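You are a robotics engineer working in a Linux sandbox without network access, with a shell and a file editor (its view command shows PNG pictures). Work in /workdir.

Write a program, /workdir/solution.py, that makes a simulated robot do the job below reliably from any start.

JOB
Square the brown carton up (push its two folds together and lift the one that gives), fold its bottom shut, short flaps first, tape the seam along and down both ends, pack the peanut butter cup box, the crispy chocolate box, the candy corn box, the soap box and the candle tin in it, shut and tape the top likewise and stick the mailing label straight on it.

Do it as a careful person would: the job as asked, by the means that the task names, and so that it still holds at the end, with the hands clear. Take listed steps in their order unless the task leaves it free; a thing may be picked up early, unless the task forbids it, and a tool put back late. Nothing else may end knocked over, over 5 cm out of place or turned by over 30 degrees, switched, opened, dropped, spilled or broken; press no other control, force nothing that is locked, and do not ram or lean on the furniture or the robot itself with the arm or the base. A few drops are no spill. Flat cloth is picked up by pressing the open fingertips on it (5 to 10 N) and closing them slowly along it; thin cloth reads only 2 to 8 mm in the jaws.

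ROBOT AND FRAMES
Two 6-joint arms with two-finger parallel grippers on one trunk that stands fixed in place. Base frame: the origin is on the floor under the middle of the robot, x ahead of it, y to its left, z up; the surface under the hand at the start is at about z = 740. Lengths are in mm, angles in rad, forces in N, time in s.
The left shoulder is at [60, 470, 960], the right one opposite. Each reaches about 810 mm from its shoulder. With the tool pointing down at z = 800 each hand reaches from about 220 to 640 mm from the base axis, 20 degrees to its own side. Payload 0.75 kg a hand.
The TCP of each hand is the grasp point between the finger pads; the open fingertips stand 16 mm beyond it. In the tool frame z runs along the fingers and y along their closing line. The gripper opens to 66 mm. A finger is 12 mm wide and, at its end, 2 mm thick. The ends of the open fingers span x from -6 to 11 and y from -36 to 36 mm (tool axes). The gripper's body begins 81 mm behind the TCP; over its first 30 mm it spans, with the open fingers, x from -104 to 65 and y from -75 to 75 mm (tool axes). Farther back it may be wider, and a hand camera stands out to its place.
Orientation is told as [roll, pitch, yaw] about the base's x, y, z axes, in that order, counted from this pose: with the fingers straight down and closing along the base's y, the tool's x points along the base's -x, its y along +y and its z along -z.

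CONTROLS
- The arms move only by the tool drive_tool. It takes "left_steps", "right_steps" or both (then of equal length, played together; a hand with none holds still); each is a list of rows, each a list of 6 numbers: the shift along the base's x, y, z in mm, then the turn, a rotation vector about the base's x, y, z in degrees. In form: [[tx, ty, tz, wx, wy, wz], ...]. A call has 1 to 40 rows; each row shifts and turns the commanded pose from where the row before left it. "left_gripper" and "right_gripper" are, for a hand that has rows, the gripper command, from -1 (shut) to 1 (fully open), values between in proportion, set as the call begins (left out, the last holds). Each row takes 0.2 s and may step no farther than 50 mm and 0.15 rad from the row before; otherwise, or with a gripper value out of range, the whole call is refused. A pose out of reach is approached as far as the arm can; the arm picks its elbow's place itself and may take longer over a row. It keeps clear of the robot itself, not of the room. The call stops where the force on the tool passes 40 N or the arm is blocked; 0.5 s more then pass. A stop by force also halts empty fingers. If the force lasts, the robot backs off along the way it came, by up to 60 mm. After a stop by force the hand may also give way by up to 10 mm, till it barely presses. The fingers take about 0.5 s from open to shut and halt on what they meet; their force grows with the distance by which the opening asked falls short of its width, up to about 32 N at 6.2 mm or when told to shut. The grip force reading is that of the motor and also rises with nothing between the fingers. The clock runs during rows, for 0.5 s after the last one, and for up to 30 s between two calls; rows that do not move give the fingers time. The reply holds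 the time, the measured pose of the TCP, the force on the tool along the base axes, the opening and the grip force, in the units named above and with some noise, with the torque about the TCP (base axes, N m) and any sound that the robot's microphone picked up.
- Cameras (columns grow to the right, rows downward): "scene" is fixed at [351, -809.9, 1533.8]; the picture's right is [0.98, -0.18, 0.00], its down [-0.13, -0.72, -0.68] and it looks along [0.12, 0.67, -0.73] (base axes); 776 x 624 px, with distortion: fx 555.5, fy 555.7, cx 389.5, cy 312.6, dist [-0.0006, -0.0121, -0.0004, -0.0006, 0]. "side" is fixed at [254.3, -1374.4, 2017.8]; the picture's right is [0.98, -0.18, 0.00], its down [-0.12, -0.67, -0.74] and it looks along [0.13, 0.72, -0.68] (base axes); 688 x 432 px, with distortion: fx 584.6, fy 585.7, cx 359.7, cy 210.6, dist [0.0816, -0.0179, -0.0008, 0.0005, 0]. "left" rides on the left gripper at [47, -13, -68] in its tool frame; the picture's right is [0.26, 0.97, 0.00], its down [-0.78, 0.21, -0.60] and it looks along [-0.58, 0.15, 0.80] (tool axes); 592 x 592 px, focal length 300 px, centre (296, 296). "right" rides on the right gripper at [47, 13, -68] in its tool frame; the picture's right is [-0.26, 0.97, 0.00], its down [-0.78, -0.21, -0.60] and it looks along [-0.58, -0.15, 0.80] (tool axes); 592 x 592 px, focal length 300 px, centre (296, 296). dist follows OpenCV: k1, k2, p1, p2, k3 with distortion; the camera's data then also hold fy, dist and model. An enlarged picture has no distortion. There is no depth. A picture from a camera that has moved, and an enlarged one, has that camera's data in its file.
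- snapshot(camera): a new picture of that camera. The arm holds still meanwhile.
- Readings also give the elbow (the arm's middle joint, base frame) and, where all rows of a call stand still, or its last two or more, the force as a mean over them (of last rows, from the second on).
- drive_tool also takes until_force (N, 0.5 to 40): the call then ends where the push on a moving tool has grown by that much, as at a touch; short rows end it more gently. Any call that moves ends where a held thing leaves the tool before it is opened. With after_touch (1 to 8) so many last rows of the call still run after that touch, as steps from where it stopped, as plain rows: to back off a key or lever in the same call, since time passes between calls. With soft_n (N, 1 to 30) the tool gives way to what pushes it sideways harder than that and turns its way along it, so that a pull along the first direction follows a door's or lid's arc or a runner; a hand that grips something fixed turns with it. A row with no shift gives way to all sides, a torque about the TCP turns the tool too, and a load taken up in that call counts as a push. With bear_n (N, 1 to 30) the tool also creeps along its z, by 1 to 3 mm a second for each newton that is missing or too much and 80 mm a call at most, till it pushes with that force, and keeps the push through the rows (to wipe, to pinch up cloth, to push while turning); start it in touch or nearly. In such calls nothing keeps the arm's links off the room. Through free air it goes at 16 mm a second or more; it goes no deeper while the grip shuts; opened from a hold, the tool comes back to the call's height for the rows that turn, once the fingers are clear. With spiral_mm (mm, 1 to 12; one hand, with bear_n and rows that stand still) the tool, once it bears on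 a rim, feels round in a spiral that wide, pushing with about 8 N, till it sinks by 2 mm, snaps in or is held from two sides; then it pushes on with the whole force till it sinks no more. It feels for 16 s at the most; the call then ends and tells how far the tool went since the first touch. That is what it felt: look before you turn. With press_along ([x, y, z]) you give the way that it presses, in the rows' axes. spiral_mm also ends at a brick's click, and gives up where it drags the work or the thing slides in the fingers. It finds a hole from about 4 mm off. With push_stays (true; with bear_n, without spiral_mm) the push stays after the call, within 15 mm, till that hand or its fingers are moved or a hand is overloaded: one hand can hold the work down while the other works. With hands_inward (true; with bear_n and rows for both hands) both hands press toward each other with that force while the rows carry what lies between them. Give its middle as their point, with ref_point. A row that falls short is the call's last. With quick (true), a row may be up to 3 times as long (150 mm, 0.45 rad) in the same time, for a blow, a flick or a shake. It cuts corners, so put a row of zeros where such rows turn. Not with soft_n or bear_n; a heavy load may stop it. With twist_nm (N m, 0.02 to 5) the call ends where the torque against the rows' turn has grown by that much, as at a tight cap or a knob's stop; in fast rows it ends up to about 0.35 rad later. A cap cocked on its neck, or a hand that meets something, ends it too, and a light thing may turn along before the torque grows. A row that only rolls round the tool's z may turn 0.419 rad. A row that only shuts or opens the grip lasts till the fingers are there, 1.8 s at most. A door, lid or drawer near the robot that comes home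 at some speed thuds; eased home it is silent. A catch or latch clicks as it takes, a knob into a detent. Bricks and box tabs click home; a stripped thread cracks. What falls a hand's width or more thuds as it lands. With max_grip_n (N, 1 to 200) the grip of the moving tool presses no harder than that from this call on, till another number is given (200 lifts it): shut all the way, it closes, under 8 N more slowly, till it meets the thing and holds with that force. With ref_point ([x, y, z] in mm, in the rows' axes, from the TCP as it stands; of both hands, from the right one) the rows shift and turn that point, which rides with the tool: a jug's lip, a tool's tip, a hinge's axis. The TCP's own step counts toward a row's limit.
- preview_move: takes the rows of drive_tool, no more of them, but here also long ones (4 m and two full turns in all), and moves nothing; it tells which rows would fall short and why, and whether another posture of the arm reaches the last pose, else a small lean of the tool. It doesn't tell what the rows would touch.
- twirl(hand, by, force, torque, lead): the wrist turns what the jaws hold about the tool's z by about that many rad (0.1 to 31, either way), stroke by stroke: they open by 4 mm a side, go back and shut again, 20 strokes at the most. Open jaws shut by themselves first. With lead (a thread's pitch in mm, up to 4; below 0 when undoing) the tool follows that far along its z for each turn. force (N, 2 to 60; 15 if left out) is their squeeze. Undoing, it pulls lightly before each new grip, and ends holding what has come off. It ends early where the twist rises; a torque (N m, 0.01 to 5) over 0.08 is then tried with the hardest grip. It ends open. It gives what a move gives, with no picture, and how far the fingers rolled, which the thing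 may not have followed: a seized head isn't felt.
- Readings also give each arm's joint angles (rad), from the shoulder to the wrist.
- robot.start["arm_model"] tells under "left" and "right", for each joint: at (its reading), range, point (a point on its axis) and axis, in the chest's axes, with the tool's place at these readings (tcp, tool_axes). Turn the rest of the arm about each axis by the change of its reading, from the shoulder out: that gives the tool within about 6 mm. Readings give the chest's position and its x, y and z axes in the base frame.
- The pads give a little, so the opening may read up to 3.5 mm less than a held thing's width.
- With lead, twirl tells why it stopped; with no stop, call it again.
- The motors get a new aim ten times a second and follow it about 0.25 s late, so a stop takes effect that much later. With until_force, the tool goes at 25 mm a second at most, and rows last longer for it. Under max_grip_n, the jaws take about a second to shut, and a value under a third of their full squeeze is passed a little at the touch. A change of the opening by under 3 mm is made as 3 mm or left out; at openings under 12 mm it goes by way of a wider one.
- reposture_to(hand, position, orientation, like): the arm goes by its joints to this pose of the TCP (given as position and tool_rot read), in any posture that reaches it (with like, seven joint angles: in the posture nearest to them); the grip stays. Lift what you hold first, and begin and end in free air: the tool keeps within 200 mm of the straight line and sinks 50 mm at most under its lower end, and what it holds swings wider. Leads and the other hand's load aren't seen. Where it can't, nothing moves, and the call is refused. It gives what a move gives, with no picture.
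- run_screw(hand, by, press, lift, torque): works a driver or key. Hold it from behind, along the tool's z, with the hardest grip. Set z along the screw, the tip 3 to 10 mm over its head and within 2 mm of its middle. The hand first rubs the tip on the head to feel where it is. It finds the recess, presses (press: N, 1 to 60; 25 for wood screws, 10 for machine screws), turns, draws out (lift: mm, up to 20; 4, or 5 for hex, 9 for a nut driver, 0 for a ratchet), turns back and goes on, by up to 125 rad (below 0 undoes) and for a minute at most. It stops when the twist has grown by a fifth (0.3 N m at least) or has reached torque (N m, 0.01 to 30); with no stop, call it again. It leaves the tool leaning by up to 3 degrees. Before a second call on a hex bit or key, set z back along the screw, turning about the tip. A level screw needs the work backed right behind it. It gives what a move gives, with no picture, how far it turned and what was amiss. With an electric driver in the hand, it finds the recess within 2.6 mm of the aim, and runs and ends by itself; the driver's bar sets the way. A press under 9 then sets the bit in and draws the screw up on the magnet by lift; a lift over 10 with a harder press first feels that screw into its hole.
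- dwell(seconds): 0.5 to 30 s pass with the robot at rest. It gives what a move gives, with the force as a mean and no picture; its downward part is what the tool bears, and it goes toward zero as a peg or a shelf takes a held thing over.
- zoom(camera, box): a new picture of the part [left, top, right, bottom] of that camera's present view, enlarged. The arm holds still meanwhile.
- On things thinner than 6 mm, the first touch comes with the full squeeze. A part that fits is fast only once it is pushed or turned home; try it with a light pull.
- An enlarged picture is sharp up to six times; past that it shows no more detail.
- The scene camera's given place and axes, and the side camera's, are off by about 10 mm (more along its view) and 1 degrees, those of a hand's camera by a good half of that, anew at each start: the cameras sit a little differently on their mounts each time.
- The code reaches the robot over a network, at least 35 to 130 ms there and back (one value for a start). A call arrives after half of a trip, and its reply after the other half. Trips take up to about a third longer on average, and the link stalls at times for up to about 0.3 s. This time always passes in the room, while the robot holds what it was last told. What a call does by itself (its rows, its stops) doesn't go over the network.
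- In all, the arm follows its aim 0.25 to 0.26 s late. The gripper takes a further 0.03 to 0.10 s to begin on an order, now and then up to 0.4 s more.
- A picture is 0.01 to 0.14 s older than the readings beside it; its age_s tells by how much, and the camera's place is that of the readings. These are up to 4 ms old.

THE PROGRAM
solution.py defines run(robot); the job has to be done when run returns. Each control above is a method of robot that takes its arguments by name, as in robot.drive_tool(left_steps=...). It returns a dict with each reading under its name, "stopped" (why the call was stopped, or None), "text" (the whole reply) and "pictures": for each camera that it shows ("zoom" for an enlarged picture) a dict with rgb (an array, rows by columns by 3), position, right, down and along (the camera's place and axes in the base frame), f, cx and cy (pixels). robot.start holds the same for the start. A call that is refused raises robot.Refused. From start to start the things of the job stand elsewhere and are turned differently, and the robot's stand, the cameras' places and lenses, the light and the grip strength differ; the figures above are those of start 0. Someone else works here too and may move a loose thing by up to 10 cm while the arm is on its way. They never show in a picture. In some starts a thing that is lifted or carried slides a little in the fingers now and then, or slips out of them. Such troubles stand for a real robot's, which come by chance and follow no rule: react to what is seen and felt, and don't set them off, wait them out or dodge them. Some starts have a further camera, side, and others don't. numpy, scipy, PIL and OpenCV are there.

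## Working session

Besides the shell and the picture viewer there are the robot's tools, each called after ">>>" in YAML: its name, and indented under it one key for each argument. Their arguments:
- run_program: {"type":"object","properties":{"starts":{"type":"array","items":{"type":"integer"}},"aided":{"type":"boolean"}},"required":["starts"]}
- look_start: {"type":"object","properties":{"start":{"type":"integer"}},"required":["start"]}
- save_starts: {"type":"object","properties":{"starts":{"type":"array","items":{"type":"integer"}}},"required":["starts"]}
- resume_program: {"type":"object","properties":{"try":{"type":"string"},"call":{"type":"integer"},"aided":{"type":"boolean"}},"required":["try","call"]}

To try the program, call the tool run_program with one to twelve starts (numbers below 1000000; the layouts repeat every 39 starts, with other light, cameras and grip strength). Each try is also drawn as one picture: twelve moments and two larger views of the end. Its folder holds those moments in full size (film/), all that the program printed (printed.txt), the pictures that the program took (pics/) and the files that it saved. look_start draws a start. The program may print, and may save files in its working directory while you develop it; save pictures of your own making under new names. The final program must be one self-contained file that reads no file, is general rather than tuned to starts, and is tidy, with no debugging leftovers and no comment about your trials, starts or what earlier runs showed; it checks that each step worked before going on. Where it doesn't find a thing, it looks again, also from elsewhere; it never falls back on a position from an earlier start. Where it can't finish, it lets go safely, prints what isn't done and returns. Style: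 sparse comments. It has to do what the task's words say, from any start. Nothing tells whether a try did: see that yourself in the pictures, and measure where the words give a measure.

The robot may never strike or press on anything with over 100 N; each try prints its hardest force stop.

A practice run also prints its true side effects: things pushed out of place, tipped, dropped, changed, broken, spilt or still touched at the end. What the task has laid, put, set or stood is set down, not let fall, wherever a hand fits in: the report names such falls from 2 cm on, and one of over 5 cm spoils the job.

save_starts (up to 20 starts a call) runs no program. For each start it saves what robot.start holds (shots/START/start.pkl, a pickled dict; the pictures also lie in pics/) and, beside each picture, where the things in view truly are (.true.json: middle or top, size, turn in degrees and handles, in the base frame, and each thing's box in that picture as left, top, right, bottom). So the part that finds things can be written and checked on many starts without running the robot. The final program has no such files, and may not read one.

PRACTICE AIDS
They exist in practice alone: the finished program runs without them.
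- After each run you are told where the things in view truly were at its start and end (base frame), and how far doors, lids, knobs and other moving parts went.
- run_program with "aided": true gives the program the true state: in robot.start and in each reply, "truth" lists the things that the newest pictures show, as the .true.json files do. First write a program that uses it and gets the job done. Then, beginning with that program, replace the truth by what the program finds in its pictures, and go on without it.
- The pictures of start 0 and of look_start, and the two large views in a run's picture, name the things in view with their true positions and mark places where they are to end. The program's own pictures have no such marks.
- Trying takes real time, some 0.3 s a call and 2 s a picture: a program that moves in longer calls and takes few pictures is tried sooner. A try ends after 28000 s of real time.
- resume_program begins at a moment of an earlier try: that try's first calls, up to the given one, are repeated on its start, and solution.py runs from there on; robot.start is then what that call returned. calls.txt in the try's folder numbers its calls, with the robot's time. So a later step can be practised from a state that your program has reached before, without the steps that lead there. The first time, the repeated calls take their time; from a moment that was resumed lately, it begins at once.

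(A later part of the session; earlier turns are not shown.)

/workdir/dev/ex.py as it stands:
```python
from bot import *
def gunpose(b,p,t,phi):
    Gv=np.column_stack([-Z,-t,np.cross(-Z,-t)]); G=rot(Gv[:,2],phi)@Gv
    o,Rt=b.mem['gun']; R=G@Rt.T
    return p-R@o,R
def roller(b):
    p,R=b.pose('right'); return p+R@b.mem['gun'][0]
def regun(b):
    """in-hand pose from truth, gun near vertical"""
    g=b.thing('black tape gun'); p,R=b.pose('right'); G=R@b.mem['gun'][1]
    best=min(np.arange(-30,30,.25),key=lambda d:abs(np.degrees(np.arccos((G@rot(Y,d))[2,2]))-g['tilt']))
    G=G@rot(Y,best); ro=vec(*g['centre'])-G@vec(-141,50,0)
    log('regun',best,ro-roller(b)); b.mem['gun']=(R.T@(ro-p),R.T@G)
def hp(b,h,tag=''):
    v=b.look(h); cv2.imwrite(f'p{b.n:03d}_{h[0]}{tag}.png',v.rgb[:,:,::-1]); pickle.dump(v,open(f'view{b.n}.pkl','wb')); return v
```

```bash
cd /workdir && cat dev/h.py dev/mock2.py build.py sh.sh mont.py last.sh dev/lay.py dev/off.py
```

```text
import sys,os,pickle,time
from sol import *
import sol
np.set_printoptions(precision=1, suppress=True, linewidth=220)
LOG=open('log.txt','a')
def log(*a): print(*a,file=LOG,flush=True)
Base=getattr(sol,'Job',Rig)
class Dev(Base):
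    watch=['C']; verbose=False
    def __init__(s,robot,run=None,call=0,old=False):
        os.makedirs('st',exist_ok=True); s.count=call; s.truth=None; s.time=0
        if run and not old:
            d=pickle.load(open(f'/workdir/runs/{run}/st/{call}','rb')); s.__dict__.update(d); s.robot=robot
        elif run:
            n,cal,raw,cmd,mem=pickle.load(open(f'/workdir/runs/{run}/st/{call}','rb')); Rig.__init__(s,robot); s.cams=mem['cams']; s.old=mem
            for h,a in s.arms.items(): a.offsets,a.mount_error=cal[h][:6],cal[h][6:]; a.restart()
        else:
            Base.__init__(s,robot)
            s.cams={c:{**{k:v for k,v in p.items() if k!='rgb'},'shape':p['rgb'].shape} for c,p in robot.start['pictures'].items()}
        s.reply=robot.start
    def save(s): pickle.dump({k:v for k,v in s.__dict__.items() if k not in('robot','reply','views')},open(f'st/{s.count}','wb'))
    def keep(s):
        if s.count and not os.path.exists(f'st/{s.count}'): s.save()
    def drive(s,paths,**k):
        s.keep(); before={h:s.arms[h].angles for h in paths}; Base.drive(s,paths,**k)
        with open('rec.pkl','ab') as f:
            for h in paths:
                a=s.arms[h]; pickle.dump(dict(n=s.count,h=h,q0=before[h],q=a.angles,qc=inverse(h,a.sent,a.angles),lead=a.lead,F=a.goal.F,point=a.point,loads=a.loads,off=a.offsets,opening=a.opening),f)
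    def reposture(s,*a,**k): s.keep(); return Base.reposture(s,*a,**k)
    def call(s,control,**k):
        if control in('snapshot','dwell'): s.keep()
        r=Base.call(s,control,**k); s.count+=1
        if 'time' in r and control!='snapshot': s.reply=r; s.time=r['time']
        if r.get('truth'): s.truth=r['truth']
        if r.get('stopped'): log('STOP',s.count,r['stopped'][:110])
        if r.get('heard') and s.verbose: log('  heard',s.count,r['heard'])
        return r
    def status(s,tag='',hands=HANDS):
        t=f'[{s.count}] {tag} t={s.time}'
        for h in hands:
            a=s.arms[h]; t+=f' | {h[0]} {a.tip} e{-a.error} r{np.degrees(norm(to_rotvec(a.goal.R@a.pose.R.T))):.1f} F{np.array(s.reply.get(h+"_force",0))} o{a.opening}'
        log(t)
    def peek(s,tag='',cam='scene',at=(430,0,830),r=330,show=True):
        c=s.cams[cam]; P=(vec(*at)-c['position'])@np.column_stack([c['right'],c['down'],c['along']]); u=P[:2]/P[2]*c['f']+(c['cx'],c['cy']); k=r*c['f']/norm(P); H,W=c['shape'][:2]
        box=[int(max(0,u[0]-k)),int(max(0,u[1]-k*.8)),int(min(W,u[0]+k)),int(min(H,u[1]+k*.8))]
        if not os.path.exists(f'st/{s.count}'): s.save()
        r=s.robot.zoom(camera=cam,box=box); s.count+=1
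        cv2.imwrite(f'p{s.count:03d}_{tag}.png',r['pictures']['zoom']['rgb'][:,:,::-1]); s.truth=r.get('truth')
        if show and s.truth: s.show()
    def show(s):
        o=[]
        for t in s.truth:
            n=t['name'].replace('brown carton','C').replace(' flap','').replace('bottom','B').replace('top','T')
            if 'now' in t: o.append(f"{n[2:]}={t['now']:.0f}")
            elif n in s.watch: o.append(f"{n} {t['centre']} y{t['yaw']} t{t['tilt']}")
        log('     ',', '.join(sorted(o)))
    def tr(s,cam='scene'): s.call('snapshot',camera=cam); s.truth and s.show()
    def thing(s,name): return next((t for t in s.truth or () if t['name']==name),None)
    def hp(s,h,tag=''):
        r=s.call('snapshot',camera=h); cv2.imwrite(f'p{s.count:03d}_{h[0]}{tag}.png',r['pictures'][h]['rgb'][:,:,::-1])
        a=s.arms[h]; pickle.dump((h,r['pictures'][h],a.angles,a.offsets,a.mount_error,r.get('truth')),open(f'view{s.count}.pkl','wb'))
"""dry run of solution.py: kinematics only"""
import sys,os,re,runpy,pickle,shutil; sys.path.insert(0,'/workdir/dev'); shutil.rmtree('/tmp/m',True); os.makedirs('/tmp/m'); os.chdir('/tmp/m')
from h import *
import h as H, lay
src=open('/workdir/solution.py').read(); m=re.search(r"Dev\(robot,'(\w+)',(\d+)",src)
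st=pickle.load(open(f'/workdir/runs/{m[1]}/st/{m[2]}','rb'))
class Mock:
    def __init__(s):
        s.t=0
        if isinstance(st,tuple): s.q={h:st[4].get('q'+h) if 'q'+h in st[4] else inverse(h,Pose(*st[2][h])) for h in HANDS}; s.cmd={h:forward(h,s.q[h]) for h in HANDS}
        else: s.q={h:st['arms'][h].angles for h in HANDS}; s.cmd={h:st['arms'][h].sent for h in HANDS}
        s.start=s.reply(); s.start['pictures']={}
    def reply(s):
        r=dict(time=round(s.t,1),stopped=None,text='')
        for h in HANDS:
            q=s.q[h] if 'B' not in globals() else B.arms[h].q-B.arms[h].offsets; P=forward(h,q)
            r.update({h+'_position':P.p,h+'_tool_rot':Rotation.from_matrix(P.R@DOWN).as_euler('xyz'),h+'_joint angles':np.insert(q,2,0),h+'_force':[0,0,0],h+'_opening':22})
        return r
    def drive_tool(s,**k):
        out=''
        for h in HANDS:
            Q=[s.q[h]]; W=[0]; M=[0]
            for r in k.get(h+'_steps',[]):
                P=s.cmd[h]; s.cmd[h]=Pose(P.p+r[:3],from_rotvec(np.radians(r[3:]))@P.R); s.q[h]=inverse(h,s.cmd[h],s.q[h]); Q.append(s.q[h]); n=len(Q); W.append(stretch(h,s.cmd[h])); M.append(shoulder_moment(h,B.arms[h].goal,B.arms[h].loads))
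            if len(Q)>1:
                Q=np.array(Q); d=np.abs(np.diff(Q,axis=0)).max(); mg=min(joint_room(q) for q in Q)
                if d>0.25 or mg<0.15 or max(W)>590 or max(M)>1.5 or '-v' in sys.argv: out+=f' {h} step {d:.2f} margin {mg:.2f} w {max(W):.0f} M {max(M):.2f} q {Q[-1].round(2).tolist()}'
        s.t+=n*.2+.5
        if out: print('  call',B.count+1,out)
        return s.reply()
    def dwell(s,seconds): s.t+=seconds; return s.reply()
    def reposture_to(s,hand,position,orientation,like):
        s.cmd[hand]=Pose(position,Rotation.from_euler('xyz',orientation).as_matrix()@DOWN); s.q[hand]=inverse(hand,s.cmd[hand],np.delete(like,2)); B.arms[hand].q=s.q[hand]+B.arms[hand].offsets; return s.reply()
def nop(s,*a,**k): s.count+=1; s.truth=list(lay.things(16).values())
Dev.peek=Dev.tr=Dev.hp=nop
init=Dev.__init__
def i2(s,*a,**k):
    global B; init(s,*a,**k); B=s
Dev.__init__=i2
r=Mock(); runpy.run_path('/workdir/solution.py')['run'](r); print('mock ok',round(r.t))
"""build.py final | build.py <experiment file>"""
import sys,glob,shutil
src=''.join(open(f).read() for f in sorted(glob.glob('/workdir/src/*.py')))
open('/workdir/dev/sol.py','w').write(src)
if len(sys.argv)>1:
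    if sys.argv[1]=='final': open('/workdir/solution.py','w').write(src)
    else: open('/workdir/solution.py','w').write("import sys; sys.path.insert(0,'/workdir/dev')\nfrom h import *\n"+open(sys.argv[1]).read())
#!/bin/bash
# show last run: log + montage of peeks
D=$(/workdir/last.sh); echo $D; cut -c1-${W:-260} $D/log.txt | tail -${N:-60}; grep -v "^truly" $D/printed.txt | tail -8 | cut -c1-300
python3 -c "import cv2,numpy;cv2.imwrite(\"/workdir/v/a.png\",numpy.zeros((8,8,3)))" 2>/dev/null; F=$(ls $D/p[0-9]*.png 2>/dev/null); [ -n "$F" ] && python3 /workdir/mont.py /workdir/v/a.png ${1:-4} ${2:-400} $F
import sys,cv2,numpy as np,glob,os
# usage: mont.py out cols width files...
out,cols,w=sys.argv[1],int(sys.argv[2]),int(sys.argv[3])
ims=[]
for f in sys.argv[4:]:
    rot=False
    if f.endswith('@'): rot=True;f=f[:-1]
    im=cv2.imread(f)
    if rot: im=im[::-1,::-1].copy()
    im=cv2.resize(im,(w,int(im.shape[0]*w/im.shape[1])),interpolation=cv2.INTER_AREA)
    cv2.putText(im,os.path.basename(f)[:-4],(3,14),0,0.5,(0,255,0),1)
    ims.append(im)
h=max(i.shape[0] for i in ims)
ims=[np.pad(i,((0,h-i.shape[0]),(0,0),(0,0))) for i in ims]
while len(ims)%cols: ims.append(ims[0]*0)
cv2.imwrite(out,np.vstack([np.hstack(ims[i:i+cols]) for i in range(0,len(ims),cols)]))
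#!/bin/bash
ls -d /workdir/runs/* | sort -t/ -k4 -n | tail -${1:-1} | head -1
import sys; sys.path.insert(0,'/workdir/dev')
import json,numpy as np,cv2
from kin import *
def things(s):
    th={}
    for c in ['scene','left','right','side']:
        try: d=json.load(open(f'/workdir/shots/{s}/pics/000_{c}.true.json'))
        except: continue
        for t in d['things']: th[t['name']]=t
    return th
def rect(c,w,h,yaw):
    R=Rz(np.radians(yaw))[:2,:2]; return np.array([c[:2]+R@vec(a*w/2,b*h/2) for a,b in((1,1),(-1,1),(-1,-1),(1,-1))])
def layout(s):
    th=things(s);L={}
    c=th['brown carton'];L['yaw']=c['yaw']+90;R=Rz(np.radians(L['yaw']));L['c']=vec(*c['centre'])+R@vec(0,-85,0)
    l=th['mailing label'];L['tyaw']=l['yaw']+90;Rt=Rz(np.radians(L['tyaw']));L['label']=vec(*l['centre'])
    L['roller']=L['label']+Rt@vec(135,93,-46)
    L['treats']=[th[n] for n in('peanut butter cup box','crispy chocolate box','candy corn box','soap box','candle tin')]
    t=th['candle tin'];L['byaw']=t['yaw'];L['board']=vec(*t['centre'])+Rz(np.radians(t['yaw']))@vec(-9.5,128,0)
    return L
if __name__=='__main__':
    ims=[]
    for s in range(39):
        L=layout(s);im=np.full((150,270,3),255,np.uint8);P=lambda p:np.array([(680-np.asarray(p)[...,1])/5,(860-np.asarray(p)[...,0])/5]).T.astype(np.int32)
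        Rt=Rz(np.radians(L['tyaw']))
        cv2.fillPoly(im,[P(rect(L['label']+Rt@vec(-5,74,0),330,280,L['tyaw']))],(200,200,200))
        cv2.fillPoly(im,[P(rect(L['board'],200,320,L['byaw']))],(200,230,230))
        cv2.polylines(im,[P(rect(L['c'],274,410,L['yaw']))],1,(0,80,160))
        cv2.polylines(im,[P(rect(L['c'],101,410,L['yaw']))],1,(0,80,160))
        roll=L['roller']+Rt@vec(-109,58,0)
        cv2.circle(im,tuple(P(roll)),11,(0,128,255),-1);cv2.line(im,tuple(P(L['roller']+Rt@vec(-167,33,0))),tuple(P(L['roller']+Rt@vec(-294,33,0))),0,4)
        cv2.fillPoly(im,[P(rect(L['label']+Rt@vec(26,0,0),118,120,L['tyaw']))],(90,90,90))
        for t in L['treats']: cv2.fillPoly(im,[P(rect(vec(*t['centre']),*t['size'][:2],t['yaw']))],(0,160,0))
        for y in(470,-470): cv2.circle(im,tuple(P(vec(60,y))),118,(255,150,150),1)
        cv2.putText(im,str(s),(2,12),0,0.45,(0,0,255));ims.append(im)
        R=Rz(np.radians(L['yaw']));fr=L['c']+R@vec(0,-205,0);fl=L['c']+R@vec(0,205,0)
        dt=min(-cv2.pointPolygonTest(rect(vec(*t['centre']),*t['size'][:2],t['yaw']).astype(np.float32),tuple(fl[:2]),True) for t in L['treats'])
        db=-cv2.pointPolygonTest(rect(L['board'],200,320,L['byaw']).astype(np.float32),tuple(fl[:2]),True)
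        dk=-cv2.pointPolygonTest(rect(L['label']+Rt@vec(-5,74,0),330,280,L['tyaw']).astype(np.float32),tuple(fr[:2]),True)
        print(s,'roll %.0f tb %.0f treat %.0f brd %.0f;'%(np.linalg.norm((fr-roll)[:2])-54,dk,dt,db),end=' ')
    ims+=[ims[0]*0]*3
    cv2.imwrite('/workdir/v/a.png',np.vstack([np.hstack(ims[i:i+7]) for i in range(0,42,7)]))
import sys,os; sys.path.insert(0,'/workdir/dev'); os.makedirs('/tmp/o',exist_ok=True); os.chdir('/tmp/o')
from bot import *
import glob,json
def loadcal(D):
    views=pickle.load(open(D+'/calviews.pkl','rb'));cal=solve_calibration(views)
    for v in views: v.C,v.R=hand_camera(v.hand,v.q,cal[v.hand])
    return views,cal
def ortho(v,z,x0,x1,y0,y1,k=1.0,grid=50):
    xs=np.arange(x0,x1,1/k);ys=np.arange(y1,y0,-1/k);Xg,Yg=np.meshgrid(xs,ys)
    uv=v.project(np.dstack([Xg,Yg,np.full_like(Xg,z)])).astype(np.float32)
    im=cv2.remap(v.rgb[:,:,::-1].copy(),uv[...,0],uv[...,1],cv2.INTER_CUBIC)
    if grid:
      for x in range(int(np.ceil(x0/grid))*grid,int(x1),grid):
        for y in range(int(np.ceil(y0/grid))*grid,int(y1),grid): cv2.circle(im,(int((x-x0)*k),int((y1-y)*k)),1,(0,255,0),-1)
        cv2.putText(im,str(x),(int((x-x0)*k)-10,10),0,0.35,(0,255,0),1)
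      for y in range(int(np.ceil(y0/grid))*grid,int(y1),grid): cv2.putText(im,str(y),(0,int((y1-y)*k)+4),0,0.35,(0,255,0),1)
    return im
```

```bash
cd /workdir && cat dev/bot.py dev/steps.py
```

```text
import sys, time, pickle, os, hashlib
import numpy as np, cv2
from scipy.optimize import least_squares
from kin import *
np.set_printoptions(precision=1, suppress=True, linewidth=220)
HANDS = ('left', 'right')
SIDE = {'left': 1, 'right': -1}
LOG = open('log.txt', 'a')
def log(*a): print(*a, file=LOG, flush=True)
MOUNT_R = {h: Rot.from_matrix([[0.2561*s, -0.7757, -0.5768], [0.9666, 0.2055*s, 0.1528*s], [0, -0.5967, 0.8025]]).as_matrix() for h, s in SIDE.items()}
MOUNT_T = {h: vec(47.55, -12.6*s, -67.77) for h, s in SIDE.items()}

FRICTION = vec(3, 11.5, 7, 4, 6, 5) / 1000
BLIND = np.zeros((0, 3))
STIFFNESS = vec(43, 265, 227, 10.4, 37.1, 10.4) * 1000
def push(pose): return pose[2] if len(pose) > 2 else np.zeros(3)
def give(h, q, F, at):
    p, R, P, A = chain(h, q)
    return np.cross(A, p + R @ at - P) @ F / STIFFNESS

class View:
    def __init__(s, pic):
        s.rgb = pic['rgb']; s.C = np.array(pic['position'], float)
        s.R = Rot.from_matrix(np.column_stack([pic['right'], pic['down'], pic['along']])).as_matrix()
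        s.f = vec(pic['f'], pic.get('fy', pic['f'])); s.c = vec(pic['cx'], pic['cy']) - 0.5
    def project(s, P):
        c = (np.asarray(P) - s.C) @ s.R
        return c[..., :2] / np.maximum(c[..., 2:], 1e-3) * s.f + s.c
    def local(s, uv):
        d = (np.asarray(uv, float) - s.c) / s.f
        d = np.concatenate([d, np.ones(d.shape[:-1] + (1,))], -1)
        return d / np.linalg.norm(d, axis=-1, keepdims=True)
    def on_plane(s, uv, z):
        d = s.local(uv) @ s.R.T
        return s.C + d * ((z - s.C[2]) / d[..., 2:])

def hand_camera(h, q, cal):
    p, R = fk(h, q + cal[:6])
    return p + R @ (MOUNT_T[h] + cal[6:9]), R @ rotv(cal[9:]) @ MOUNT_R[h]


TIP = vec(4, 0, 16)
def tip(p, R, F=np.zeros(3), at=TIP): return (np.asarray(p, float) - R @ at, R, np.asarray(F, float))

class Bot:
    watch = ['C']
    def __init__(s, robot, run=None, call=0):
        s.robot = robot; s.r = robot.start; s.n = 0
        s.cal = {h: np.zeros(12) for h in HANDS}
        s.raw = {h: s.raw_pose(h) for h in HANDS}
        s.cmd = dict(s.raw); s.mem = {}
        if run:
            s.n, s.cal, s.raw, s.cmd, s.mem = pickle.load(open(f'/workdir/runs/{run}/st/{call}', 'rb'))
            s.status('resumed')
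        os.makedirs('st', exist_ok=True)
    def save(s):
        for h in HANDS: s.mem['q' + h] = s.q(h)
        if 'time' in s.r: pickle.dump((s.n, s.cal, s.raw, s.cmd, s.mem), open(f'st/{s.n}', 'wb'))
    def raw_pose(s, h): return np.array(s.r[h + '_position']), from_rpy(s.r[h + '_tool_rot'])
    def q(s, h): return np.delete(np.array(s.r[h + '_joint angles']), 2)
    def pose(s, h): return fk(h, s.q(h) + s.cal[h][:6])
    def force(s, h): return np.array(s.r[h + '_force'])
    def resync(s, h):
        s.raw[h] = s.raw_pose(h); s.cmd[h] = s.pose(h); s.mem.pop('lead' + h, None)
    def error(s, h):
        p, R = s.pose(h); at = s.mem.get('point' + h, TIP)
        return s.cmd[h][0] + s.cmd[h][1] @ at - p - R @ at, logr(s.cmd[h][1] @ R.T)
    def settle(s, *hands, tol=2.0, track=np.eye(3)):
        for i in range(4):
            bad = [h for h in hands if np.linalg.norm(np.reshape(track, (-1, 3)) @ s.error(h)[0]) > tol or (i == 0 and np.linalg.norm(s.error(h)[1]) > 0.02)]
            if not bad: break
            s.send({h: [s.cmd[h]] for h in bad}, track=track)
    def send(s, paths, track=np.eye(3), **kw):
        args = {}; ends = {}; expect = {}
        for h, path in paths.items():
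            rows = []; p0, Ra = s.raw[h]; q = ik(h, *s.cmd[h][:2], s.q(h)); at = s.mem.get('point' + h, TIP)
            now = s.q(h) + s.cal[h][:6]; lead = s.mem.get('lead' + h, np.zeros(6))
            for pose in path:
                p, R = pose[:2]
                q = ik(h, p, R, q)
                if margin(q) < 0: raise RuntimeError(f'{h} cannot reach {p} {R[:,2]} {q}')
                moves = np.abs(q - now) > 0.002
                lead = np.where(moves, FRICTION * np.sign(q - now), lead); now = np.where(moves, q, now)
                extra = give(h, q, push(pose), at)
                if s.mem.get('load' + h): extra += give(h, q, s.mem['load' + h][0] * Z, s.mem['load' + h][1])
                p, R = fk(h, q + extra + lead - s.cal[h][:6])
                row = np.r_[(p - p0).round(1), np.degrees(logr(R @ Ra.T)).round(2)]
                row /= max(1, np.linalg.norm(row[:3]) / 49.5, np.linalg.norm(row[3:]) / 8.5)
                rows.append(row.tolist()); p0, Ra = p0 + row[:3], rotv(np.radians(row[3:])) @ Ra
            args[h + '_steps'] = rows; ends[h] = (p0, Ra); s.mem['lead' + h] = lead
        s.r = s.robot.drive_tool(**args, **kw); s.n += 1
        for h, path in paths.items():
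            s.cmd[h] = path[-1]; s.raw[h] = ends[h]
            A = np.reshape(track[h] if isinstance(track, dict) else track, (-1, 3)); dp, dr = s.error(h)
            turn = rotv(-0.6 * dr * (len(A) == 3)); arm = ends[h][1] @ s.mem.get('point' + h, TIP)
            s.raw[h] = (ends[h][0] - 0.7 * A.T @ (A @ dp) + arm - turn @ arm, turn @ ends[h][1])
        if s.r['stopped']:
            log('STOP', s.n, s.r['stopped'])
            for h in paths: s.resync(h)
        for h in paths:
            if np.linalg.norm(s.error(h)[0]) > 25 or np.linalg.norm(s.error(h)[1]) > 0.2: log('FAR', s.n, h, s.error(h)[0], [l for l in s.r['text'].split('\n') if not l.startswith(('left','right','time','chest'))][:3])
        for k in s.r:
            if 'sound' in k or 'hear' in k or 'micro' in k: log('SOUND', s.n, k, s.r[k])
        s.save()
        if s.r['stopped'] and 'until_force' not in kw: raise RuntimeError('stopped')
        return s.r
    def follow(s, speed=28, turn=0.1, **tg):
        kw = {k: tg.pop(k) for k in list(tg) if k not in HANDS}
        paths = {h: [] for h in tg}; last = {h: s.cmd[h] for h in tg}
        for i in range(len(next(iter(tg.values())))):
            n = 1
            for h in tg:
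                p, R = tg[h][i][:2]
                n = max(n, np.linalg.norm(push(tg[h][i]) - push(last[h])) / 1.5)
                n = max(n, np.linalg.norm(p - last[h][0]) / speed, np.linalg.norm(logr(R @ last[h][1].T)) / turn)
            n = int(np.ceil(n - 1e-6))
            for h in tg:
                p, R = tg[h][i][:2]; p0, Ra = last[h][:2]; w = logr(R @ Ra.T); F0, F = push(last[h]), push(tg[h][i])
                paths[h] += [(p0 + (p - p0) * t, rotv(w * t) @ Ra, F0 + (F - F0) * t) for t in np.arange(1, n + 1) / n]; last[h] = (p, R, F)
        for i in range(0, len(paths[h]), 40):
            s.send({h: v[i:i + 40] for h, v in paths.items()}, **kw)
            if s.r['stopped']: break
        return s.r['stopped']
    def swing(s, **tg):
        kw = {k: tg.pop(k) for k in list(tg) if k not in HANDS}
        q0 = {h: ik(h, *s.cmd[h][:2], s.q(h)) for h in tg}
        q1 = {h: ik(h, *tg[h][:2], kw.pop('like', None)) for h in tg}
        n = int(max(np.abs(q1[h] - q0[h]).max() for h in tg) / 0.08) + 1
        return s.follow(**{h: [fk(h, q0[h] + (q1[h] - q0[h]) * t) for t in np.arange(1, n + 1) / n] for h in tg}, **{'speed': 40, 'turn': 0.13, **kw})
    def tip(s, h):
        p, R = s.pose(h); return p + R @ TIP
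    def go(s, **tg): return s.follow(**{k: [v] if k in HANDS else v for k, v in tg.items()})
    def shift(s, h, d, **kw): return s.go(**{h: (s.cmd[h][0] + d, s.cmd[h][1])}, **kw)
    def grip(s, h, v, n=1, **kw): s.send({h: [s.cmd[h]] * n}, track=BLIND, **{h + '_gripper': v}, **kw)
    def grips(s, v, n=2, **kw): s.send({h: [s.cmd[h]] * n for h in HANDS}, track=BLIND, left_gripper=v, right_gripper=v, **kw)
    def wait(s, t): s.r = s.robot.dwell(seconds=t); s.n += 1; s.save()
    def look(s, h):
        r = s.robot.snapshot(camera=h); s.n += 1
        s.truth = r.get('truth')
        v = View(r['pictures'][h]); R = v.R @ MOUNT_R[h].T
        v.hand, v.q = h, ik(h, v.C - R @ MOUNT_T[h], R, s.q(h))
        v.C, v.R = hand_camera(h, v.q, s.cal[h])
        return v
    def status(s, tag=''):
        t = f'[{s.n}] {tag} t={s.r["time"]}'
        for h in HANDS:
            p, R = s.pose(h)
            t += f' | {h[0]} {p + R @ TIP} e{-s.error(h)[0]} r{np.degrees(np.linalg.norm(s.error(h)[1])):.1f} F{s.force(h)} o{s.r[h + "_opening"]}'
        log(t)
    def peek(s, tag='', cam='scene', at=(430, 0, 830), r=330, show=True):
        v = View(s.mem['cams'][cam]); c = v.project(vec(*at)); k = r * v.f[0] / np.linalg.norm(vec(*at) - v.C)
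        H, W = s.mem['cams'][cam]['shape'][:2]
        box = [int(max(0, c[0] - k)), int(max(0, c[1] - k * .8)), int(min(W, c[0] + k)), int(min(H, c[1] + k * .8))]
        r = s.robot.zoom(camera=cam, box=box); s.n += 1
        s.mem['k'] = s.mem.get('k', 0) + 1
        cv2.imwrite(f'p{s.n:03d}_{tag}.png', r['pictures']['zoom']['rgb'][:, :, ::-1])
        s.truth = r.get('truth')
        if show and s.truth: s.show()
    def show(s):
        o = []
        for t in s.truth:
            n = t['name'].replace('brown carton', 'C').replace(' flap', '').replace('bottom', 'B').replace('top', 'T')
            if 'now' in t: o.append(f"{n[2:]}={t['now']:.0f}")
            elif n in s.watch: o.append(f"{n} {t['centre']} y{t['yaw']} t{t['tilt']}")
        log('     ', ', '.join(sorted(o)))
    def tr(s, cam='scene'):
        r = s.robot.snapshot(camera=cam); s.n += 1; s.truth = r.get('truth'); s.show()
    def thing(s, name): return next((t for t in s.truth if t['name'] == name), None)

def calibrate(b):
    b.mem['cams'] = {c: {**{k: v for k, v in p.items() if k != 'rgb'}, 'rgb': None, 'shape': p['rgb'].shape} for c, p in b.robot.start['pictures'].items()}
    views = []
    stations = [((400, 330, 1010), (0, 0, 0)), ((420, 400, 960), (-28, 12, -35)), ((430, 190, 970), (-25, -18, -10)),
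                ((350, 260, 1050), (18, -10, -55)), ((470, 250, 950), (10, 15, 25)), ((400, 150, 1030), (-35, -5, -60))]
    for p, w in stations:
        b.go(**{h: (vec(*p) * (1, SIDE[h], 1), Rz(np.radians(w[2] * SIDE[h])) @ rotv(np.radians((w[0] * SIDE[h], w[1], 0))) @ R0) for h in HANDS}, speed=32, turn=0.12)
        views += [b.look(h) for h in HANDS]
    pickle.dump(views, open('calviews.pkl', 'wb'))
    b.cal = solve_calibration(views)
    for h in HANDS: b.cmd[h] = fk(h, ik(h, *b.raw[h], b.q(h)) + b.cal[h][:6])
    for v in views: v.C, v.R = hand_camera(v.hand, v.q, b.cal[v.hand])
    return views

def solve_calibration(views):
    sift = cv2.SIFT_create(1200, contrastThreshold=0.02); feats = []
    for v in views:
        bright = np.median([u.rgb.max(2) for u in views if u.hand == v.hand], axis=0)
        mask = cv2.erode((bright > 0.5 * np.percentile(bright, 75)).astype(np.uint8), np.ones((11, 11)))
        k, d = sift.detectAndCompute(cv2.cvtColor(v.rgb, cv2.COLOR_RGB2GRAY), mask)
        feats.append((v.local([x.pt for x in k]), d))
    rows = []
    for i, (ra, da) in enumerate(feats):
        for j, (rb, db) in enumerate(feats[:i]):
            good = [m for m, n in cv2.BFMatcher().knnMatch(da, db, k=2) if m.distance < 0.7 * n.distance]
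            rows += [np.r_[i, j, ra[m.queryIdx], rb[m.trainIdx]] for m in good]
    rows = np.array(rows)
    spread = np.tile(np.r_[np.radians([1.5, 0.5, 0.5, 3, 1.5, 1.5]), 3, 3, 3, np.radians([0.4] * 3)], 2)
    def unpack(x): return dict(zip(HANDS, (x * spread).reshape(2, 12)))
    def misfit(x):
        cal = unpack(x); cams = [hand_camera(v.hand, v.q, cal[v.hand]) for v in views]
        C, R = np.array([c[0] for c in cams]), np.array([c[1] for c in cams])
        i, j = rows[:, 0].astype(int), rows[:, 1].astype(int)
        a, c = np.einsum('nij,nj->ni', R[i], rows[:, 2:5]), np.einsum('nij,nj->ni', R[j], rows[:, 5:])
        na, nc = np.cross(C[j] - C[i], a), np.cross(C[j] - C[i], c)
        return 300 * (na * c).sum(1) / np.sqrt((na ** 2 + nc ** 2).sum(1))
    x = np.zeros(24)
    for scale in (12, 6, 3, 1.5, 0.7, 0.4, 0.4):
        w = 1 / (1 + (misfit(x) / scale) ** 2) / scale / 2
        x = least_squares(lambda x: np.r_[misfit(x) * w, x], x, max_nfev=6).x
    e = np.abs(misfit(x)); log('calib', len(e), (e < 1).sum(), np.median(e[e < 1]).round(2))
    for h, c in unpack(x).items(): log(h, np.degrees(c[:6]).round(2), c[6:9], np.degrees(c[9:]).round(2))
    return unpack(x)
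def joints(s, **tg):
    kw = {k: tg.pop(k) for k in list(tg) if k not in HANDS}
    last = {h: ik(h, *s.cmd[h][:2], s.q(h)) for h in tg}; P = {h: [] for h in tg}
    for i in range(len(next(iter(tg.values())))):
        n = int(max(np.abs(tg[h][i] - last[h]).max() for h in tg) / 0.08) + 1
        for h in tg:
            P[h] += [fk(h, last[h] + (tg[h][i] - last[h]) * t) for t in np.arange(1, n + 1) / n]; last[h] = tg[h][i]
    return s.follow(**P, **{'speed': 40, 'turn': 0.13, **kw})
Bot.joints = joints

def repose(s, h, pose, near=None):
    q = ik(h, *pose[:2], near); p, R = fk(h, q - s.cal[h][:6])
    s.r = s.robot.reposture_to(hand=h, position=p.round(1).tolist(), orientation=to_rpy(R).round(4).tolist(), like=np.insert(q - s.cal[h][:6], 2, 0).round(3).tolist()); s.n += 1
    s.cmd[h] = pose[:2]; s.raw[h] = (p.round(1), from_rpy(to_rpy(R).round(4))); s.mem.pop('lead' + h, None); s.save()
Bot.repose = repose
from ex import *
rad=np.radians
def frame(yaw): return Rz(rad(yaw))
def square(b,c,yaw):
    F=frame(yaw); W=lambda x,y,z: vec(c[0],c[1],0)+F@vec(x,y,z)
    RL=F@aim(vec(0,-np.sin(0.7),-np.cos(0.7)),y=X)
    RR=lambda t: F@aim(vec(0,np.sin(rad(t)),-np.cos(rad(t))),y=-X)
    b.go(left=tip(W(0,216,800),RL),right=tip(W(0,-216,830),RR(12)))
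    b.go(left=tip(W(0,214,756),RL),right=tip(W(0,-216,758),RR(12)),speed=12)
    b.settle(*HANDS,tol=3)
    b.go(left=tip(W(0,212,742),RL),right=tip(W(0,-216,745),RR(12)),speed=5)
    b.go(left=tip(W(0,203,742),RL),right=tip(W(0,-190,745),RR(12)),speed=5); b.status('pushed')
    def arc(a0,a1,hinge=-35,step=4):
        P=[]
        for a in np.linspace(a0,a1,int(abs(a1-a0)/step)+1)[1:]:
            t=rad(a); r=158; off=np.interp(a,[0,30,60],[0,4,7])
            P.append(tip(W(0,hinge-r*np.cos(t)-off*np.sin(t),745+r*np.sin(t)-off*np.cos(t)),RR(np.interp(a,[0,10,45,135],[12,12,40,45]))))
        return P
    b.follow(right=arc(0,84)); b.status('84')
    hinge=-35
    top=lambda a,dz: tip(W(0,hinge+85-173*np.cos(rad(a)),744+173*np.sin(rad(a))+dz),RL)
    b.follow(left=[tip(W(0,250,790),RL),tip(W(0,250,950),RL),top(81,35)]); b.tr()
    b.go(left=top(81,-10),speed=8); b.status('top'); b.tr()
    A=np.linspace(81,135,13)[1:]
    b.shift('right',F@vec(0,-60,30)); b.tr()
    b.follow(left=[top(a,-10) for a in A]); b.status('135'); b.tr()
    b.grip('left',1,40); b.grip('left',1,15); b.tr()
    b.follow(left=[top(a,dz) for a,dz in zip(np.linspace(135,90,7),np.linspace(-10,-4,7))]); b.status('90'); b.tr()
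    b.go(left=top(90,50)); b.tr()
def clamp(c,R,ax,k,half,tilt=30,at=(0,0,0),yaw=0,force=0):
    """poses of both hands pressing on opposite walls; ax points from right to left hand"""
    out={}
    for h in HANDS:
        n=-SIDE[h]*(R@ax); y=SIDE[h]*(R@k); m=np.cross(y,n)
        t=rad(tilt)*(m@-Z)+rad(yaw)*(m@np.cross(Z,n))
        out[h]=tip(c+R@vec(*at)-n*half,aim(n*np.cos(t)+m*np.sin(t),y=y),n*force)
    return out
def both(P): return {h:[p[h] for p in P] for h in HANDS}
def carton(b):
    """true carton frame: x long (right->left wall), y front->back wall, z bottom->top"""
    T={t['name']:vec(*t['centre']) for t in b.truth if 'centre' in t}
    n='brown carton '
    return T
def short_arc(c,F,hz,a0,a1,step=8):
    P=[]
    for a in np.linspace(a0,a1,max(2,int(abs(a1-a0)/step)+1)):
        r=np.interp(a,[0,90,135],[55,55,55]); t=rad(a); tau=rad(np.interp(a,[0,70,120,150],[45,40,22,2])); o={}
        for h in HANDS:
            s=SIDE[h]; p=vec(0,s*(121.5-r*np.sin(t)+5*np.cos(t)),hz+r*np.cos(t)+3*np.sin(t))
            o[h]=tip(vec(*c[:2],0)+F@p,F@aim(vec(0,-s*np.sin(tau),-np.cos(tau)),y=s*X))
        P.append(o)
    return both(P)
def pinch(c,R,tau,at,out=0,half=121.5):
    """both hands on the short flaps. R columns: u (toward left hand), w (toward the pinched end), v"""
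    u,w,v=R.T; t=rad(tau); z=-w*np.cos(t)+v*np.sin(t)
    return {h:(c+SIDE[h]*half*u+at[0]*w+at[1]*v-out*z,aim(z,y=u),np.zeros(3)) for h in HANDS}
def axes(psi):
    F=frame(psi); return F@X,F@Y
def long_pinch(c,psi,z,out=0,splay=0):
    n,t=axes(psi); o={}
    for h,tilt,along in (('left',25,55),('right',5,10)):
        s=SIDE[h]; K=rot(t,s*splay); d=-s*t*np.sin(rad(tilt))-K@Z*np.cos(rad(tilt))
        o[h]=(vec(c[0],c[1],z-73)+K@Z*73+s*(86.5*n+along*t)-out*d,aim(d,y=s*K@n))
    return o
def long_arc(c,psi,hz,a0,a1,step=8,sink=0,force=0):
    n,t=axes(psi); P=[]
    for a in np.linspace(a0,a1,max(2,int(abs(a1-a0)/step)+1)):
        r=55; A=rad(a); tau=rad(np.interp(a,[0,90],[50,40])); o={}
        for h in HANDS:
            s=SIDE[h]; p=vec(c[0],c[1],hz+r*np.cos(A)+4*np.sin(A)-sink)+s*n*(86.5-r*np.sin(A)+5*np.cos(A))+s*25*t
            o[h]=tip(p,aim(-s*n*np.sin(tau)-Z*np.cos(tau),y=-s*t),-Z*force)
        P.append(o)
    return both(P)
class Taper:
    def __init__(s,b,c,psi): s.b=b; s.c=vec(c[0],c[1],0); s.n,s.t=axes(psi)
    def G(s,u,z,phi,ft=0,fz=0): return (*gunpose(s.b,s.c+u*s.t+z*Z,s.t,phi),ft*s.t-fz*Z)
    def st(s,tag,at=None,r=130,cam='scene'):
        b=s.b; b.status(tag); d=roller(b)-s.c; G=b.pose('right')[1]@b.mem['gun'][1]; F=b.force('right')
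        b.peek(tag,at=roller(b) if at is None else at,r=r,cam=cam,show=False); g=b.thing('black tape gun'); C=b.thing('brown carton')
        e=(vec(*g['centre'])-s.c-G@vec(-141,50,0)) if g else np.zeros(3)
        log('   roller t,n,z',vec(d@s.t,d@s.n,d[2]),'phi %.1f'%np.degrees(np.arctan2(-G[:,0]@s.t,-G[2,0])),'via truth',vec(e@s.t,e@s.n,e[2]),'Ft %.1f'%(F@s.t),C and (C['centre'],C['yaw'],C['tilt']),
            [round(x['now']) for x in b.truth if x['name'] in('brown carton back bottom flap','brown carton front bottom flap')])
    def roll(s,*way,speed=5,**kw):
        b=s.b; W=[vec(*b.mem.get('way',way[0]))]+[vec(*w) for w in way]; P=[]
        for a,c in zip(W,W[1:]):
            k=int(max(np.linalg.norm((c-a)[:2])/speed,abs(c[2]-a[2])/1.5,np.abs((c-a)[3:]).max()/1))+1
            P+=[s.G(*(a+(c-a)*f)) for f in np.arange(1,k+1)/k]
        b.mem['way']=way[-1]
        return b.follow(right=P,**{'track':[s.n],**kw})
def eye(h,C,at,up=Z,roll=0):
    """tool pose that puts the hand camera at C looking at a point"""
    a=unit(np.asarray(at,float)-C); r=unit(np.cross(a,up)); Rc=np.column_stack([r,np.cross(a,r),a])@Rz(rad(roll)); R=Rc@MOUNT_R[h].T
    return (C-R@MOUNT_T[h],R)
def clamp2(c,K,a,force=0,out=0,tilt=33):
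    """K columns: n, t, up of the carton as it stood at the start; a: angle of the pointing direction from -up toward -t"""
    n,t,u=K.T; o={}
    for h in HANDS:
        m=-u*np.cos(rad(a[h]))-t*np.sin(rad(a[h])); i=-SIDE[h]*n; T=rad(tilt); z=i*np.cos(T)+m*np.sin(T); x=i*np.sin(T)-m*np.cos(T)
        o[h]=tip(c-i*(88.5+out),aim(z,x=x),i*force,at=vec(9,0,16))
    return o

def clamp3(c,psi,roll,force=0,out=0,half=88.5,dip=8):
    """fingertips on opposite walls; roll 0 = D405 down, 180 = D405 up; dip = pointing down"""
    n,t=axes(psi); o={}
    for h in HANDS:
        i=-SIDE[h]*n; x=rot(n,-roll)@Z
        R=aim(i,x=x); R=rot(R[:,1],dip*np.cos(rad(roll))*np.sign(np.cross(R[:,1],R[:,2])@-R[:,0]))@R
        o[h]=tip(c-i*(half+out),R,i*force)
    return o
def true_carton(b):
    b.tr(); W={k:b.thing('brown carton'+k) for k in ('',' back wall',' left wall',' right wall')}; return W
ITEMS=[('peanut butter cup box',110,52,28,-33,32,0,0,0),('crispy chocolate box',105,50,26,33,42,0,0,0),('candy corn box',85,50,30,33,42,26,0,0),('soap box',75,50,30,-33,70,28,17,0),('candle tin',54,54,36,-33,0,28,0,8)]

def pack(b,c,psi,item,roll=18):
    name,L,Wd,H,pn,pt,base,off,lean=item; n,t=axes(psi)
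    b.tr(); T=b.thing(name); p=vec(*T['centre']); yaw=T['yaw'] if L>Wd else 150
    best=None
    for k in (0,180):
        x=frame(yaw+k)@X; R=aim(-Z,x=x); R=rot(R[:,1],lean)@R
        if (R[:,2]@x)>0: R=aim(-Z,x=x); R=rot(R[:,1],-lean)@R
        g=tip(vec(p[0],p[1],746+H-16)-off*x,R)[:2]; q=ik('left',*g)
        if q is not None and (best is None or abs(q[5]+1)<best[0]): best=(abs(q[5]+1),g,x)
    _,g,x=best; R=g[1]; hold=(R.T@(vec(p[0],p[1],746)-g[0]),R.T@aim(Z,x=x))
    b.swing(left=(g[0]+Z*70,R),left_gripper=1); b.go(left=(g[0]+Z*28,R)); b.settle('left'); b.go(left=g,speed=8); b.status('at')
    b.grip('left',-1,3,max_grip_n=18); b.status('shut')
    def P(pn,pt,z,roll):
        K=rot(t,-np.sign(item[4])*roll)@aim(Z,x=t); Rt=K@hold[1].T
        o=vec(c[0],c[1],z+Wd/2*np.sin(rad(roll)))+pn*n+pt*t+np.sign(item[4])*2*n
        return (o-Rt@hold[0],Rt)
    b.go(left=(g[0]+Z*120,R))
    floor=747.5+base
    b.follow(left=[(g[0]*.7+.3*P(0,0,0,0)[0]*(1,1,0)+Z*(960-.7*g[0][2]),R)]); b.swing(left=P(pn,42+off,945,roll)); b.settle('left'); b.status('over')
    b.go(left=P(pn,42+off if off else pt,floor+40,roll),speed=20); b.status('in')
    b.go(left=P(pn,pt-8,floor+8,roll),speed=10); b.settle('left'); b.go(left=P(pn,pt,floor-1,roll),speed=4); b.status('down')
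    b.peek(name[:4],at=vec(c[0],c[1],850),r=200); T=b.thing(name); log('   ',T and (T['centre'],T['yaw'],T['tilt']))
    b.grip('left',(Wd+9)/33-1,3); b.go(left=P(pn,pt,floor+25,roll),speed=8,track=BLIND); b.go(left=P(pn,42+off if off else pt,floor+60,roll),track=BLIND); b.go(left=P(pn,42+off,940,roll)); b.status('out')
    b.go(left=(vec(400,250,980),b.cmd['left'][1]))
    hp(b,'left'); b.tr()
    for i in ITEMS:
        T=b.thing(i[0])
        if T and T['centre'][1]<200: log('   ',i[0],(frame(psi).T@(vec(*T['centre'])-c*(1,1,0))),T['yaw'],T['tilt'])
def long_arc2(h,c,psi,hz,angles,press=0,along=25):
    n,t=axes(psi); s=SIDE[h]; P=[]
    for a in angles:
        A=rad(a); tau=rad(np.interp(a,[0,90],[50,40])); m=-s*n*np.cos(A)-Z*np.sin(A)
        p=vec(c[0],c[1],hz+55*np.cos(A))+s*n*(86.5-55*np.sin(A))-4*m+s*along*t
        P.append(tip(p,aim(-s*n*np.sin(tau)-Z*np.cos(tau),y=-s*t),m*(np.interp(a,[0,10,90],[0,1.5,3])+press)))
    return P
def long_arc3(h,c,psi,hz,angles,press=0,along=30,out=0,side=0):
    n,t=axes(psi); s=SIDE[h]; P=[]
    for a in angles:
        A=rad(a); tau=rad(np.interp(a,[0,90],[32,25])); m=-s*n*np.cos(A)-Z*np.sin(A); r=np.interp(a,[0,90],[68,54])
        R=aim(-s*n*np.sin(tau)-Z*np.cos(tau),x=t); k=np.sign(R[:,1]@(-s*n))
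        p=vec(c[0],c[1],hz+r*np.cos(A))+s*n*(86.5-r*np.sin(A))-(2+out)*m+along*t
        P.append(tip(p,R,m*(np.interp(a,[0,8,90],[0,2.5,3])+press)+side*n,at=vec(4,34*k,16)))
    return P
```

```bash
cd /workdir && W=210 ./sh.sh 3 520
```

```text
/workdir/runs/065_start16
[513] in t=981.2 | l [296.9  -8.9 956.8] e[0.4 1.6 1.8] r0.4 F[-0.6  4.2 -0.4] o66.0 | r [ 423.7 -469.1  830.1] e[-0.3 -0.1 -0.9] r0.3 F[-3.  -1.2  1.2] o51.0
[514] shut t=983.1 | l [297.2  -8.8 957. ] e[0.7 1.7 2. ] r0.3 F[-0.3  3.2 -0.4] o66.0 | r [ 426.4 -468.2  833.2] e[2.4 0.8 2.2] r0.8 F[-3.7 -1.8  7.9] o0.0
      back T=90, back wall=92, front T=90, left T=90, left wall=88, mailing label [468.0, -469.0, 916.0] y-90.0 t43, right T=90, right wall=88
[518] over t=995.7 | l [296.5  -9.6 957.4] e[-0.1  0.9  2.4] r0.2 F[-0.3  1.3 -0.5] o66.0 | r [388.5 -63.7 921.7] e[-0.1 -0.7 -1.3] r0.4 F[1.  0.1 1.7] o0.0
      back T=90, back wall=92, front T=90, left T=90, left wall=88, mailing label [352.0, -56.0, 891.0] y62.0 t42, right T=90, right wall=88
[521] laid t=999.9 | l [296.5  -9.6 957.4] e[-0.1  0.9  2.4] r0.2 F[0.4 0.7 0.6] o66.0 | r [407.8 -74.4 859.5] e[-1.6  0.5  0.5] r0.3 F[-3.7 -1.2  1.4] o0.0
      back T=90, back wall=92, front T=90, left T=90, left wall=88, mailing label [362.0, -62.0, 855.0] y63.0 t1, right T=90, right wall=88
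[526] pat t=1006.5 | l [375.3 -55.3 847.7] e[ 0.6 -0.2  2.7] r0.3 F[-2.   3.3 11.7] o42.5 | r [409.  -74.7 858.1] e[-0.4  0.2 -0.9] r0.5 F[-4.6 -2.9  0.8] o0.0
      back T=90, back wall=92, front T=90, left T=90, left wall=88, mailing label [363.0, -62.0, 854.0] y63.0 t0, right T=90, right wall=88
      back T=90, back wall=92, front T=90, left T=90, left wall=88, mailing label [364.0, -63.0, 851.0] y63.0 t0, right T=90, right wall=88
[530] off t=1011.5 | l [375.4 -55.5 847.4] e[ 0.7 -0.4  2.4] r0.4 F[-1.9  2.4 12.7] o42.8 | r [ 461.5 -104.7  865.8] e[-0.  -0.1 -1.2] r0.3 F[-4.3 -0.6  0.8] o16.0
      back T=90, back wall=92, front T=90, left T=90, left wall=88, mailing label [365.0, -63.0, 847.0] y63.0 t0, right T=90, right wall=88
      back T=90, back wall=92, front T=90, left T=90, left wall=88, mailing label [365.0, -63.0, 845.0] y63.0 t0, right T=90, right wall=88
(374.7, -55.1) turned 150.3 {'name': 'mailing label', 'centre': [365.0, -63.0, 845.0], 'size': [76.0, 114.0, 0.0], 'yaw': 63.0, 'tilt': 0, 'foot_top_z': [845.0, 846.0]}
```

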